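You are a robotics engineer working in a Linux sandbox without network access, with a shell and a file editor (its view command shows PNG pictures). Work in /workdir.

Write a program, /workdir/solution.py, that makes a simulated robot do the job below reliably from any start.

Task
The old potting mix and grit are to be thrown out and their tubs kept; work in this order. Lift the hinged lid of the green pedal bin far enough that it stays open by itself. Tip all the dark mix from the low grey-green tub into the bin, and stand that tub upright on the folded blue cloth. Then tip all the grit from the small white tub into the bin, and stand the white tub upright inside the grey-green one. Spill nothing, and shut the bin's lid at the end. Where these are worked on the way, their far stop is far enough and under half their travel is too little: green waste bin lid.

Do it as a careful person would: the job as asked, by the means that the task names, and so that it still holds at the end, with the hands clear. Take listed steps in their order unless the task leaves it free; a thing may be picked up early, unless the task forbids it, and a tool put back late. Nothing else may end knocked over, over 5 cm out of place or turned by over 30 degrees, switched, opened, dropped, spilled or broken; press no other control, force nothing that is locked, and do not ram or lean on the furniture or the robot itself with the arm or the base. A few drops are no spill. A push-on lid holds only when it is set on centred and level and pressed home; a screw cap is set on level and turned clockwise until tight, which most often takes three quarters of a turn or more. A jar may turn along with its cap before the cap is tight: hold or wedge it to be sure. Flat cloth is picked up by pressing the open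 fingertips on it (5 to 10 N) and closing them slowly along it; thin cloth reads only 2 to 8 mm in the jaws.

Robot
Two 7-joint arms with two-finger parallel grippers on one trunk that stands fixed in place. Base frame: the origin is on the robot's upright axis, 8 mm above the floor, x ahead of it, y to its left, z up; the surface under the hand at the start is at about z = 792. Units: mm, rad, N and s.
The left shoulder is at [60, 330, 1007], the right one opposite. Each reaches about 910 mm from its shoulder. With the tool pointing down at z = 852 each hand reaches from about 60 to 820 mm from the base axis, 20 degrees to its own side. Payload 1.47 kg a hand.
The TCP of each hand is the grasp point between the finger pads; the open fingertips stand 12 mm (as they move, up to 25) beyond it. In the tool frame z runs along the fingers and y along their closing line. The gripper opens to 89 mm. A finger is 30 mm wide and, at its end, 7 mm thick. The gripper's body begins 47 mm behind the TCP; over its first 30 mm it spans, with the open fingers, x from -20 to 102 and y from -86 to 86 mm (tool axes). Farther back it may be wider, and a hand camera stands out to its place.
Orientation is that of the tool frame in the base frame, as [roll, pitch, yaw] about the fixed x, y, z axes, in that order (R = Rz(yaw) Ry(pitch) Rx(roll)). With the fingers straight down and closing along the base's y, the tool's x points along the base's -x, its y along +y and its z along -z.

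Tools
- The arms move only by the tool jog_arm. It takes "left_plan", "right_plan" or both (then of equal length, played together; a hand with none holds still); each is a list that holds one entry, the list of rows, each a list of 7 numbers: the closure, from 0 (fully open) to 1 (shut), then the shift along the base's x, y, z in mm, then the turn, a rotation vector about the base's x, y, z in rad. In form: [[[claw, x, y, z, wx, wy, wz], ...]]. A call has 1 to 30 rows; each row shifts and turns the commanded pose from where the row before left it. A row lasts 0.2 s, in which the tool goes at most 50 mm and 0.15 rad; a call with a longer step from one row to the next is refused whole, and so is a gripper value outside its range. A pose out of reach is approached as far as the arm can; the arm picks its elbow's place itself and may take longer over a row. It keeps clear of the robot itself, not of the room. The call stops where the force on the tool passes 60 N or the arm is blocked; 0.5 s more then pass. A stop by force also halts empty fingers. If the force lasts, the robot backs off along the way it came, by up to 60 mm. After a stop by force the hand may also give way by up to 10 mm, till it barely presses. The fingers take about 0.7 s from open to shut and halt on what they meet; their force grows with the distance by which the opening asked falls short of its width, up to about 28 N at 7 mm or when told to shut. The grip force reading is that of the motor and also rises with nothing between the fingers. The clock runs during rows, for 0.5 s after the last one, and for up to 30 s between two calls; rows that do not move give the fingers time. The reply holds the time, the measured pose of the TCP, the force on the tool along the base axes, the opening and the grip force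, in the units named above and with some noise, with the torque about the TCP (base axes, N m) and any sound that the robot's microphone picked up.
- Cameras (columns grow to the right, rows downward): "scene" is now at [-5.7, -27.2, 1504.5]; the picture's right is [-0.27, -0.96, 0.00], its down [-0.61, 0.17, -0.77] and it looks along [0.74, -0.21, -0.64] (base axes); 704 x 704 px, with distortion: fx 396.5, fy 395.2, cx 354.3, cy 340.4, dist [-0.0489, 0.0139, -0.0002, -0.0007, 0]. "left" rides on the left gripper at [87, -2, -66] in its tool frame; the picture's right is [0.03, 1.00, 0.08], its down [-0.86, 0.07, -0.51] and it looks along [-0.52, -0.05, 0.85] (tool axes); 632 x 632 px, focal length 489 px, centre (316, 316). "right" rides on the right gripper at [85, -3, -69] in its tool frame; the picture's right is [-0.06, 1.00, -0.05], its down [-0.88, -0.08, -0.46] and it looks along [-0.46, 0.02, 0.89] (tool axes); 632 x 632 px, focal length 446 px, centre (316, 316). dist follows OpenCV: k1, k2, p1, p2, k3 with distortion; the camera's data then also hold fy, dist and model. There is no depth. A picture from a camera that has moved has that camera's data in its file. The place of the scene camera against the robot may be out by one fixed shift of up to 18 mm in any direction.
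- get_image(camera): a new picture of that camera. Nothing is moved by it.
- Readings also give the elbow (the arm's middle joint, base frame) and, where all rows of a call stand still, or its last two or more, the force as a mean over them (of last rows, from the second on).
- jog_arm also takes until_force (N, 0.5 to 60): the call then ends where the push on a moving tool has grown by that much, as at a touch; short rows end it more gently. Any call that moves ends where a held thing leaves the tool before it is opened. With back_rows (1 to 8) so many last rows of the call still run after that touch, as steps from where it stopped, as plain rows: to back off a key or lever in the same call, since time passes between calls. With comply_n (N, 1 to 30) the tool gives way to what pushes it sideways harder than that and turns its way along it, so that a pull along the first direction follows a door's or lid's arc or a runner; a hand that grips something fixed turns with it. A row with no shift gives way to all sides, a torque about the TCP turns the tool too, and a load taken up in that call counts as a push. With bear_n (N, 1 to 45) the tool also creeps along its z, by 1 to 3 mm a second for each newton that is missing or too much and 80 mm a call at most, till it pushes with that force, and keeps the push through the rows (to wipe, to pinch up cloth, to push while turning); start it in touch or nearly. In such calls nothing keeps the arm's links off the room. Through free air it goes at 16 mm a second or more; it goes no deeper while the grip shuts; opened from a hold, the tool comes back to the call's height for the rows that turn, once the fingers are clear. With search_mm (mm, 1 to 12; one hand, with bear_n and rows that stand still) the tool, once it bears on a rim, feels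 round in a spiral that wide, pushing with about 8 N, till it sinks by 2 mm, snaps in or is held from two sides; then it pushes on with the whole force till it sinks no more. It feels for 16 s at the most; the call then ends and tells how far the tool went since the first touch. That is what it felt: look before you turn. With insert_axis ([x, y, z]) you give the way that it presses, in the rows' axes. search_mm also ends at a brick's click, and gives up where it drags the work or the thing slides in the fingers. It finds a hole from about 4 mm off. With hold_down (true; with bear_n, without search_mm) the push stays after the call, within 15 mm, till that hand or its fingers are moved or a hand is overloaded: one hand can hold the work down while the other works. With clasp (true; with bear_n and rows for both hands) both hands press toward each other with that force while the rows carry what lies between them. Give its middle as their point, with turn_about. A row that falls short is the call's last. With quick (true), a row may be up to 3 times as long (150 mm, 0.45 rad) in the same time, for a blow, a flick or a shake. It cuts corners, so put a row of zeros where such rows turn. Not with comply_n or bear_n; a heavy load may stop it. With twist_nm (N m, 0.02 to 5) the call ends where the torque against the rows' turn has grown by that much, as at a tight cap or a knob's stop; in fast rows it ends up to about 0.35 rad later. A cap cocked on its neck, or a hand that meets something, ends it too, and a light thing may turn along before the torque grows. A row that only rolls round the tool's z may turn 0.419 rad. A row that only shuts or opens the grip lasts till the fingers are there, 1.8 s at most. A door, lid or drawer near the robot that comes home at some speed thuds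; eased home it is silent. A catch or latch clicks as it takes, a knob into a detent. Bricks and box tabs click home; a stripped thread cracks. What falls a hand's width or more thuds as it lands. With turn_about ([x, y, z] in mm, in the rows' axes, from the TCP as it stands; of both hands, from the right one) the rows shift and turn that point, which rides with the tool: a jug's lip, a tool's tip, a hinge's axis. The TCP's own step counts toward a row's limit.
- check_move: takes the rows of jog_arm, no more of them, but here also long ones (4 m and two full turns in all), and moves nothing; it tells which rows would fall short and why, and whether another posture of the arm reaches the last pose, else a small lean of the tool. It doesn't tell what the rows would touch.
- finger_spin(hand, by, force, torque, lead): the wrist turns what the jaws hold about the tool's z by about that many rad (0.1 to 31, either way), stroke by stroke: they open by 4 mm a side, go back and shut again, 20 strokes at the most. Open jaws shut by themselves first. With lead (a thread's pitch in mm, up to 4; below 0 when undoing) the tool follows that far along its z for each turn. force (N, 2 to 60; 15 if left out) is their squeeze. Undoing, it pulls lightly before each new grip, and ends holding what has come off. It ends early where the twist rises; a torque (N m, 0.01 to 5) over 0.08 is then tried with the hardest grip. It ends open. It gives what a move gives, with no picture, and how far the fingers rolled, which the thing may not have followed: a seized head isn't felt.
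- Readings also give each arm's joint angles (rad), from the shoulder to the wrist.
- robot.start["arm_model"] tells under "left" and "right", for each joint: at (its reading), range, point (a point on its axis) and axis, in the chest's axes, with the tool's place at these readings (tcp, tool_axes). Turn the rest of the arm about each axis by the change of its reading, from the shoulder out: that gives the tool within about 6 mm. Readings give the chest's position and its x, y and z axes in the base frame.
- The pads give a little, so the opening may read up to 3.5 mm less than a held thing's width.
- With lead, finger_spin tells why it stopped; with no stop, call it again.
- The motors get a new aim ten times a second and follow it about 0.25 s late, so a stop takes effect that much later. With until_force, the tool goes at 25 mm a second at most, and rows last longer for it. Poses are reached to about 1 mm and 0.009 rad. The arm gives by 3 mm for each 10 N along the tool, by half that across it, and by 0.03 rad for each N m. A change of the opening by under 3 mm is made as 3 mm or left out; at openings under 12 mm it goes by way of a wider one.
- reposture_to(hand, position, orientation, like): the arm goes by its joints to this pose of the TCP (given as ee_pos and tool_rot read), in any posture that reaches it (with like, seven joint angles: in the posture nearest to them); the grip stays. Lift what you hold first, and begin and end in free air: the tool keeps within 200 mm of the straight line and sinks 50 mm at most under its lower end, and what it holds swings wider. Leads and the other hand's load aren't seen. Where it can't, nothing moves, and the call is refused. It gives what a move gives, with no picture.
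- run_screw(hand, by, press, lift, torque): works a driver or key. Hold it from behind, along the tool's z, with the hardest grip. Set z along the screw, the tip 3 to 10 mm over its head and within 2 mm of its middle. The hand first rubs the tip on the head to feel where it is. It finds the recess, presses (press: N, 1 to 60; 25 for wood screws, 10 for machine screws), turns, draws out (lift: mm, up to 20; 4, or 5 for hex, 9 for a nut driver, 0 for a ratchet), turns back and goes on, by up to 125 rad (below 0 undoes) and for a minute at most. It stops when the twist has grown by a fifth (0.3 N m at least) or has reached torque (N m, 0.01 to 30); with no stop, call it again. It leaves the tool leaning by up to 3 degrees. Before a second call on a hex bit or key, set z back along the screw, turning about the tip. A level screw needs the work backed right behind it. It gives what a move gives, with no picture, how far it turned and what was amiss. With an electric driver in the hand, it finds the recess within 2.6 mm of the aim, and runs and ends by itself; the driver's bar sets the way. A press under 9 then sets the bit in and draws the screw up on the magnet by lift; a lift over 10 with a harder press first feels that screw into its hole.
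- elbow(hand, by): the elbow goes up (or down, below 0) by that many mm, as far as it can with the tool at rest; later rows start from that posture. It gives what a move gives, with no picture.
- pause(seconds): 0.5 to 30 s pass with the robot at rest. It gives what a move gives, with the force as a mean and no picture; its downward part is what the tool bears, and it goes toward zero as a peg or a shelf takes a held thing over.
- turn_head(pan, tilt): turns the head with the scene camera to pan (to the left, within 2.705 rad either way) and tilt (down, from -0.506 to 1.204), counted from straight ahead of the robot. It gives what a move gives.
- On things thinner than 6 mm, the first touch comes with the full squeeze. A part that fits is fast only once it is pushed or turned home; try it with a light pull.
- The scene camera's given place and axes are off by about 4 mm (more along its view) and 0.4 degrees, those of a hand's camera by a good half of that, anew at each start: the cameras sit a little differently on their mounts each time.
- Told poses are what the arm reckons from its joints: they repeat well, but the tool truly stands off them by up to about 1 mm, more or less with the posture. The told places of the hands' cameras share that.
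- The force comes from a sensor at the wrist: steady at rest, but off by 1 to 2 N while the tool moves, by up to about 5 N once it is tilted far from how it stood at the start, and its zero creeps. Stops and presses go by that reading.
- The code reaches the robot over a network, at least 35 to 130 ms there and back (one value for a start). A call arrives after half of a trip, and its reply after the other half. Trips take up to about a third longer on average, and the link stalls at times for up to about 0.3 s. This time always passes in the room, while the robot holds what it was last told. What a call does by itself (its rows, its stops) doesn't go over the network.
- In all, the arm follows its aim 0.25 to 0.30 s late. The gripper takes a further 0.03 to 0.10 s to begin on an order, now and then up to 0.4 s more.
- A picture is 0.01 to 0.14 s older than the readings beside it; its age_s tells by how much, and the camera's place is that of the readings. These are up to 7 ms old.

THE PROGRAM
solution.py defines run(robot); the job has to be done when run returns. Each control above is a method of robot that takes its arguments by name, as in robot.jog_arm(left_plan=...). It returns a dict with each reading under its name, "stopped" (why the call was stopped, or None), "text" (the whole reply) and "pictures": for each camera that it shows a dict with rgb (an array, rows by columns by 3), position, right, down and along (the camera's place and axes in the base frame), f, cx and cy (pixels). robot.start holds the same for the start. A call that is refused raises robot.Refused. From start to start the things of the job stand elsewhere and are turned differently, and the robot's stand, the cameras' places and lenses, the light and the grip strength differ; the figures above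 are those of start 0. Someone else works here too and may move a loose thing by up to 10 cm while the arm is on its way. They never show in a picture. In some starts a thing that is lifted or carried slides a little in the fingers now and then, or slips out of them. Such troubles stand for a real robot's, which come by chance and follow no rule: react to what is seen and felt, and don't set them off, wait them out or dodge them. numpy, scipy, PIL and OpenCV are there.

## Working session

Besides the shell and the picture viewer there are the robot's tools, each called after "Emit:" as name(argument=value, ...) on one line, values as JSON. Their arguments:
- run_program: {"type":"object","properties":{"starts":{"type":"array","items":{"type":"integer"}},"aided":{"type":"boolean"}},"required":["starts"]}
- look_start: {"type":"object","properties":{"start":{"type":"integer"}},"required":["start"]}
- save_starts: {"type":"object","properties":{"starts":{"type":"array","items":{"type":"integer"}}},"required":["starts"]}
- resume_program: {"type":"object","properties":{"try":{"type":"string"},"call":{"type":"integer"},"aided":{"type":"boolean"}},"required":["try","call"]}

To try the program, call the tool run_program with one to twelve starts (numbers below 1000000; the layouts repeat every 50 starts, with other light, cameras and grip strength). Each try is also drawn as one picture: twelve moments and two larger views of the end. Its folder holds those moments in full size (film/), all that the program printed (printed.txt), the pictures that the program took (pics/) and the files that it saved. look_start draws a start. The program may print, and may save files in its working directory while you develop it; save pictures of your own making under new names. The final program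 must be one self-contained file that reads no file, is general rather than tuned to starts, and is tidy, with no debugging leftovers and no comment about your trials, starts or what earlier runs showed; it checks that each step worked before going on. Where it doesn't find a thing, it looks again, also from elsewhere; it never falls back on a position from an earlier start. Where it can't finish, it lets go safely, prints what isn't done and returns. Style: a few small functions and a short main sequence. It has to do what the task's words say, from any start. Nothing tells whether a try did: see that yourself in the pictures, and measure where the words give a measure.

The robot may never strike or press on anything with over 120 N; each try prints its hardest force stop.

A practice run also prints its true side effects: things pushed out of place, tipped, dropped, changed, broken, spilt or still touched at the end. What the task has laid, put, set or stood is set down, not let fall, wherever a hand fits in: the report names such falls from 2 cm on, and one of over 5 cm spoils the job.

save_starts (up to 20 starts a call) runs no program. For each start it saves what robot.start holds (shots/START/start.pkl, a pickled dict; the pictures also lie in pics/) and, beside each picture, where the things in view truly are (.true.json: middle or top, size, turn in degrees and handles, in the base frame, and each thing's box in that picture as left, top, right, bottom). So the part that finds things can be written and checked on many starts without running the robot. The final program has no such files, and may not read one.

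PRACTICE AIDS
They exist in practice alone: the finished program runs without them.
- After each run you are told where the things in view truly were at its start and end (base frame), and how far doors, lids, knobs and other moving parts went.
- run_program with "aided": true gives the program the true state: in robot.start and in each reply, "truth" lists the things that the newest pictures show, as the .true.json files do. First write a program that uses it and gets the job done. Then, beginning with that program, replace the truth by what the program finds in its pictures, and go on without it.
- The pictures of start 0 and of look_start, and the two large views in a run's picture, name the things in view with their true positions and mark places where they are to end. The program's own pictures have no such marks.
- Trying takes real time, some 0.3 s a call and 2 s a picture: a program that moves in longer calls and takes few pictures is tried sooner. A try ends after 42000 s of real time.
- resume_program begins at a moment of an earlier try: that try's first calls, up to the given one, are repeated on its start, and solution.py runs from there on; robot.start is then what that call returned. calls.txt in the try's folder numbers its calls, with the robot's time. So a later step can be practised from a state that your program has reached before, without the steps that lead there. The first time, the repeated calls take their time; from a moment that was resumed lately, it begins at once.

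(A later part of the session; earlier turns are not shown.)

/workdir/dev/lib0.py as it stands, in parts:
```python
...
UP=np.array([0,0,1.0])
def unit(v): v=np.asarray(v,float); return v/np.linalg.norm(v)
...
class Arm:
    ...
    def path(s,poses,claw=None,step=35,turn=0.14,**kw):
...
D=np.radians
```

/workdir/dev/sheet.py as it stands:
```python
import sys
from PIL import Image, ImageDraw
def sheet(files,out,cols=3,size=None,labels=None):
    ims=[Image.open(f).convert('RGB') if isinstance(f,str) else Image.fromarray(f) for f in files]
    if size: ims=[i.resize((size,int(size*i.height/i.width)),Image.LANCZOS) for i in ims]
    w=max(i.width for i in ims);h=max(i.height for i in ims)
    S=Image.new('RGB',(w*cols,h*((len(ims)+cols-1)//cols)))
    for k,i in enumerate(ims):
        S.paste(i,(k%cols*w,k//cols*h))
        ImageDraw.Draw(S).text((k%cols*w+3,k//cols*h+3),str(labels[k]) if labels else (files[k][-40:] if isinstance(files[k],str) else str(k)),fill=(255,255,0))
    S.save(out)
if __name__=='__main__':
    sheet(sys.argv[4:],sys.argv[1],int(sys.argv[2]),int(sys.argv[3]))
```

```bash
cd /workdir && cat > dev/vis.py <<'E'
import sys,json,glob;sys.path.insert(0,'/workdir/dev')
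from lib0 import *
from sheet import sheet
def project(pic,P):
    d=(np.asarray(P,float)-pic['position'])@np.array([pic['right'],pic['down'],pic['along']]).T
    x,y=d[...,0]/d[...,2],d[...,1]/d[...,2]
    k1,k2,p1,p2,k3=pic.get('dist',np.zeros(5));r=x*x+y*y;g=1+r*(k1+r*(k2+r*k3))
    return np.stack([pic['cx']+pic['f']*(x*g+2*p1*x*y+p2*(r+2*x*x)),pic['cy']+pic.get('fy',pic['f'])*(y*g+p1*(r+2*y*y)+2*p2*x*y)],-1)
def circle(c,r,n=60):
    a=np.linspace(0,2*np.pi,n,endpoint=False);return np.array(c,float)+r*np.stack([np.cos(a),np.sin(a),0*a],-1)
def draw(pic,curves,s=2,gamma=1):
    im=cv2.resize(((pic['rgb']/255.)**gamma*255).astype(np.uint8),None,fx=s,fy=s,interpolation=cv2.INTER_CUBIC)
    cols=[(255,0,0),(255,255,0),(0,255,255),(255,0,255),(255,255,255),(0,0,255)]
    for i,c in enumerate(curves):
        for u,v in project(pic,c).reshape(-1,2)*s:
            if abs(u)<1e4 and abs(v)<1e4: cv2.circle(im,(int(u),int(v)),1,cols[i%6],-1)
    return im
def load(f): return pickle.load(open(f,'rb'))
def start(s):
    return load(f'/workdir/shots/{s}/start.pkl'),{t['name']:t for t in json.load(open(f'/workdir/shots/{s}/pics/000_scene.true.json'))['things']}
def hit(pic,u,v,p0,n):
    d=np.array(pic['along'])+(u-pic['cx'])/pic['f']*np.array(pic['right'])+(v-pic['cy'])/pic['f']*np.array(pic['down'])
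    return pic['position']+d*((np.array(p0)-pic['position'])@n)/(d@n)
E
cat > /tmp/m.py <<'E'
import sys;sys.path.insert(0,'/workdir/dev')
from vis import *
c=np.array([562.6,-27.3,1137]);f=unit([426-687,-40+16,0]);l=np.cross(UP,f)
t=np.linspace(-1,1,15)[:,None]
def tab(z): return np.vstack([c+f*149+l*35*t+UP*z,c+f*(135+14*t)+l*35+UP*z,c+f*(135+14*t)-l*35+UP*z])
ims=[]
for n in ['003_start0/shot05','005_start0/shot01','005_start0/shot02','006_start0/shot06']:
    p=load(f'/workdir/runs/{n}.pkl')
    ims.append(draw(p,[circle(c,125,120),circle(c-UP*12,125,120),circle(c+UP*10,125,120),tab(8),circle(c-UP*345,125),circle(c-UP*320,125)],s=1.5))
sheet(ims,'/tmp/a.png',2)
p=load('/workdir/runs/005_start0/shot05.pkl');piv=np.array([687,-16,1141]);th=D(94)
u=f*np.cos(th)+UP*np.sin(th);n=-f*np.sin(th)+UP*np.cos(th)
for uv in [(181,680),(280,686),(174,722),(283,723),(230,714),(367,900)]:
    q=hit(p,uv[0]*632/480,(uv[1]-480)*632/480,piv,n)-piv;print(q@u,q@l)
E
python3 /tmp/m.py
```

```text
266.7825386774478 -37.48092301657225
268.07543698515906 34.2465048134495
242.50109507788665 -41.118797995451025
243.0395318967194 37.665470466853634
248.0639010667364 -4.293137860278497
100.08095738253482 129.01356096304804
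```

View /tmp/a.png

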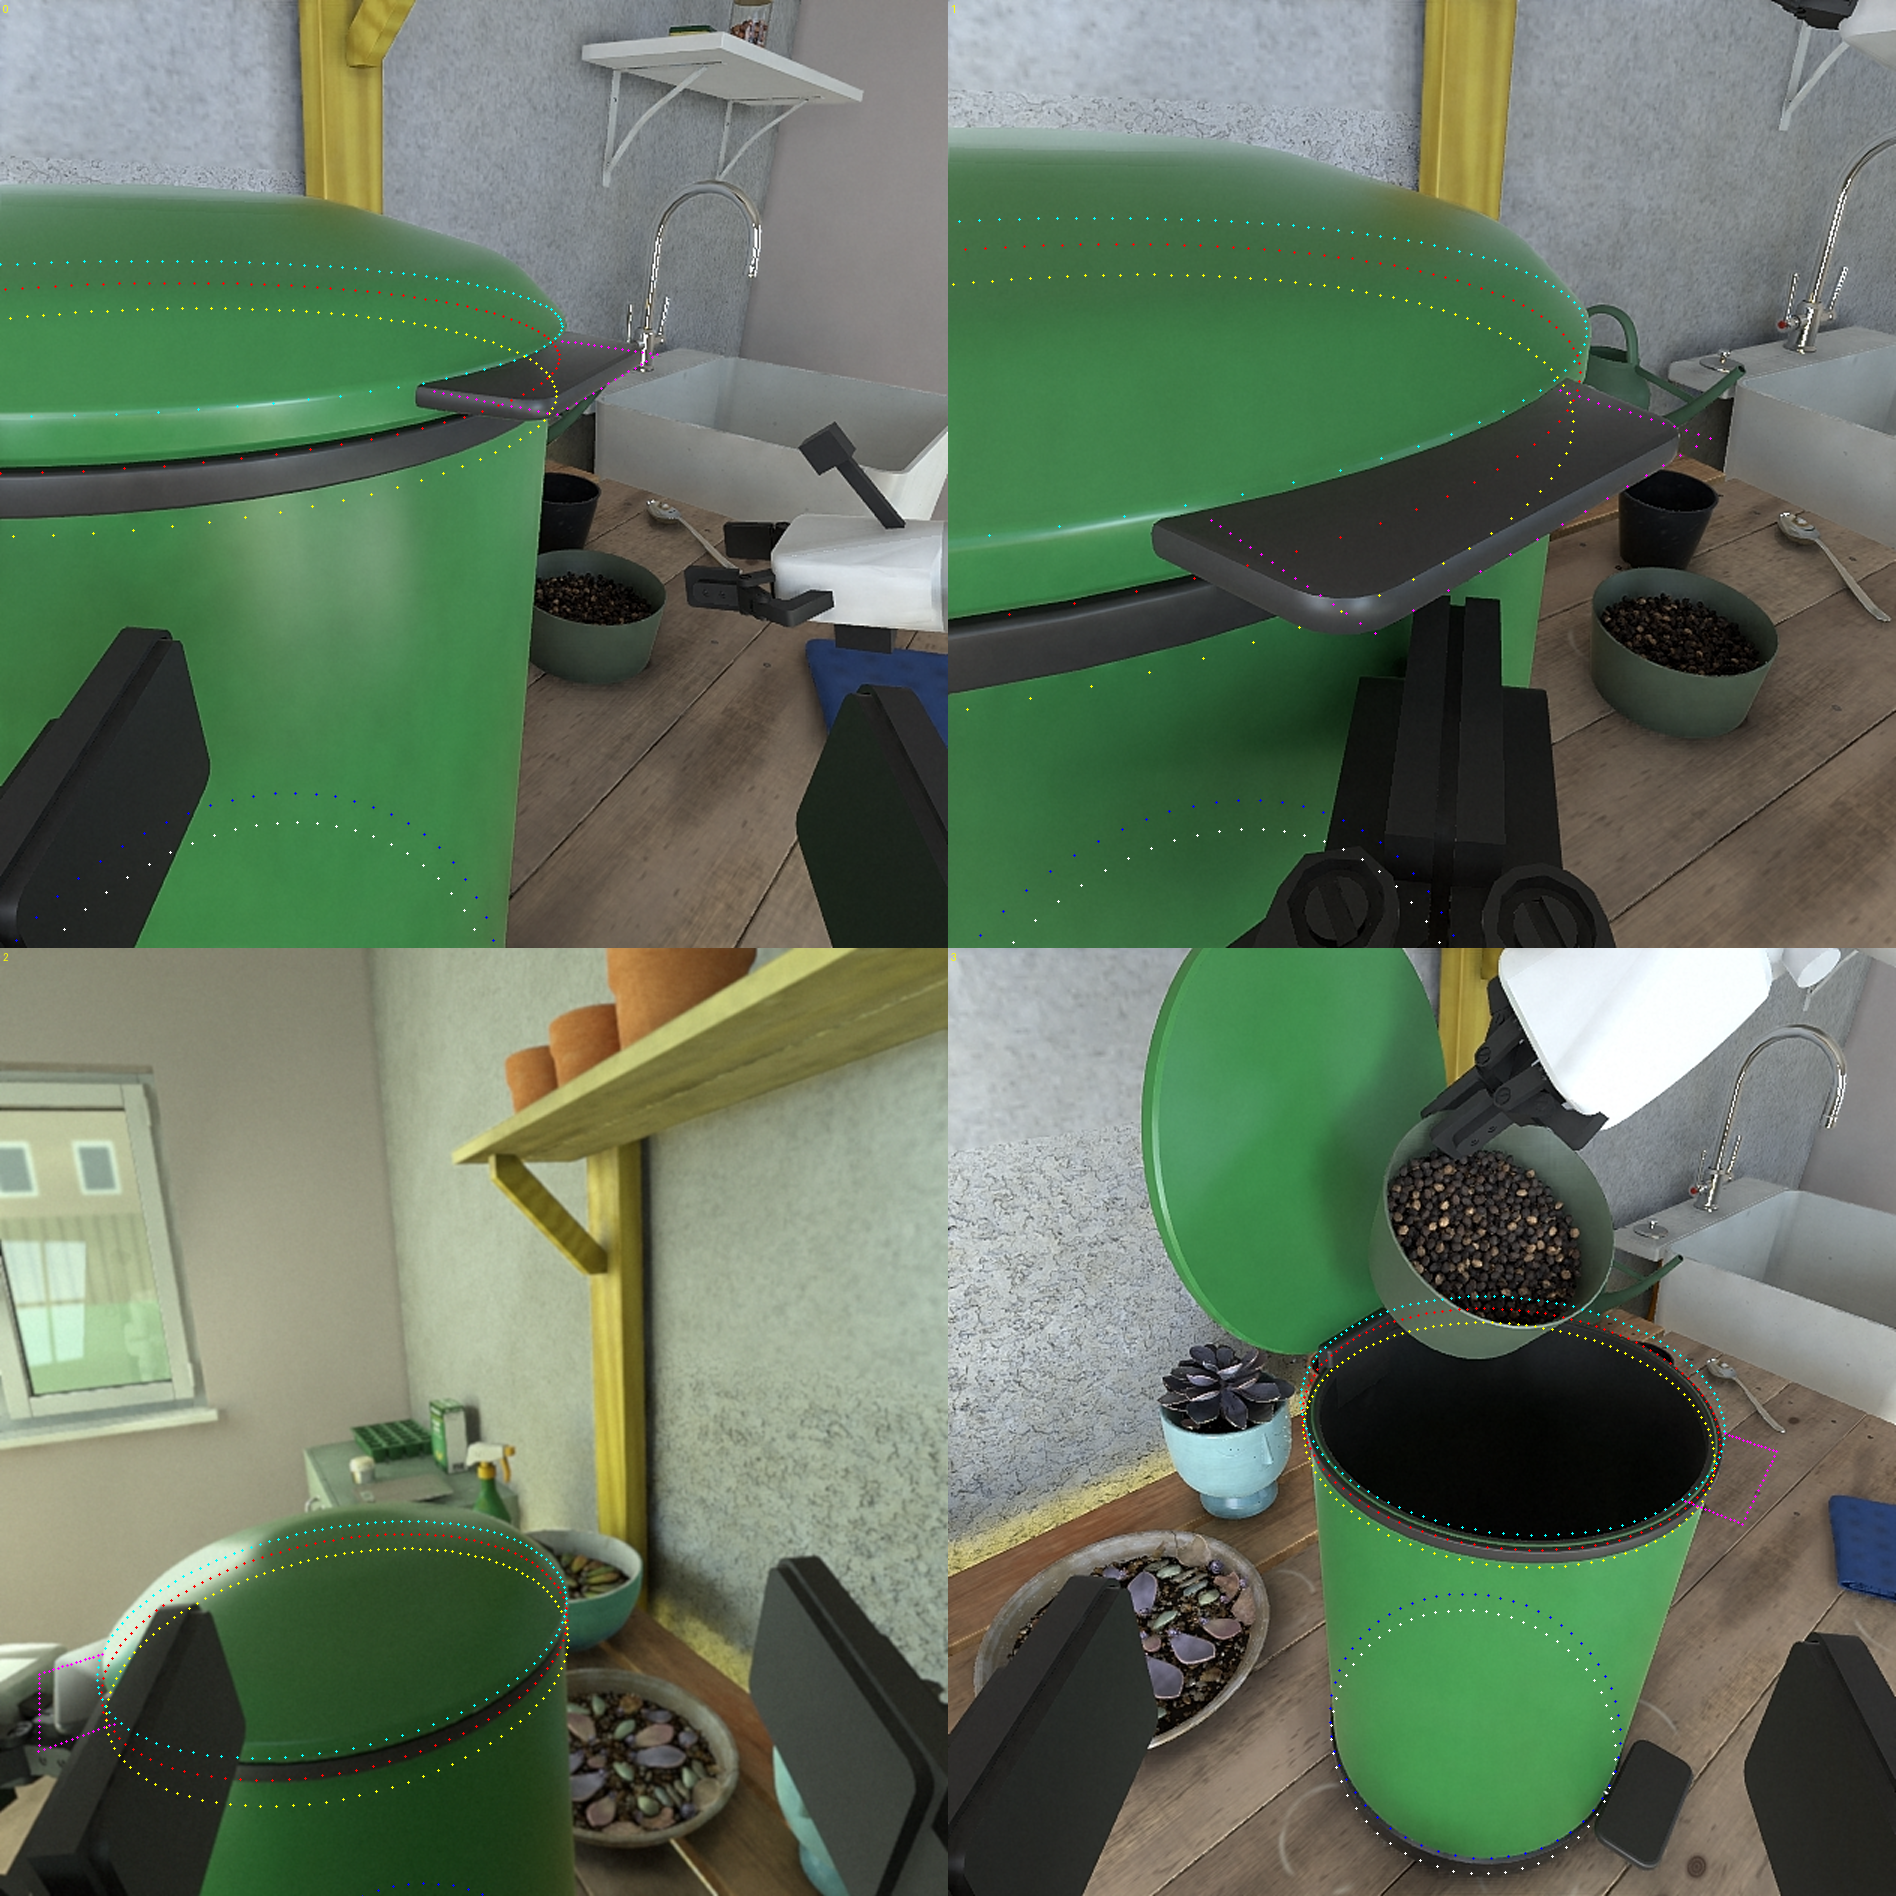

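```bash
cd /workdir && cat > /tmp/m.py <<'E'
import sys;sys.path.insert(0,'/workdir/dev')
from vis import *
def samp(pic,P):
    uv=project(pic,P).astype(np.float32)-0.5
    return cv2.remap(pic['rgb'],uv[...,0],uv[...,1],cv2.INTER_CUBIC)
ims=[];lab=[]
for name,cam,h in (('tub of potting mix','right',100),('tub of grit','left',70)):
  for s in range(38):
    d,T=start(s);t=T[name];c=np.array([*t['centre'][:2],t['foot_top_z'][1]])
    g=np.linspace(h,-h,160);P=c+np.stack([*np.meshgrid(g,g,indexing='ij'),np.zeros((160,160))],-1)
    ims.append(samp(d['pictures'][cam],P));lab.append(s)
sheet(ims,'/tmp/a.png',12,labels=lab)
ims=[]
for s in range(0,24):
    d,T=start(s);t=T['green waste bin'];z=t['foot_top_z'][0]
    X,Y=np.meshgrid(np.arange(900,100,-4.),np.arange(800,-800,-4.),indexing='ij');P=np.stack([X,Y,0*X+z],-1)
    a=np.hstack([samp(d['pictures']['left'],P)[:,:200],samp(d['pictures']['right'],P)[:,200:]]).copy()
    cv2.circle(a,(int((800-t['centre'][1])/4),int((900-t['centre'][0])/4)),260//4,(255,0,0));ims.append(a)
sheet(ims,'/tmp/b.png',4)
E
python3 /tmp/m.py
```

```text
(no output)
```

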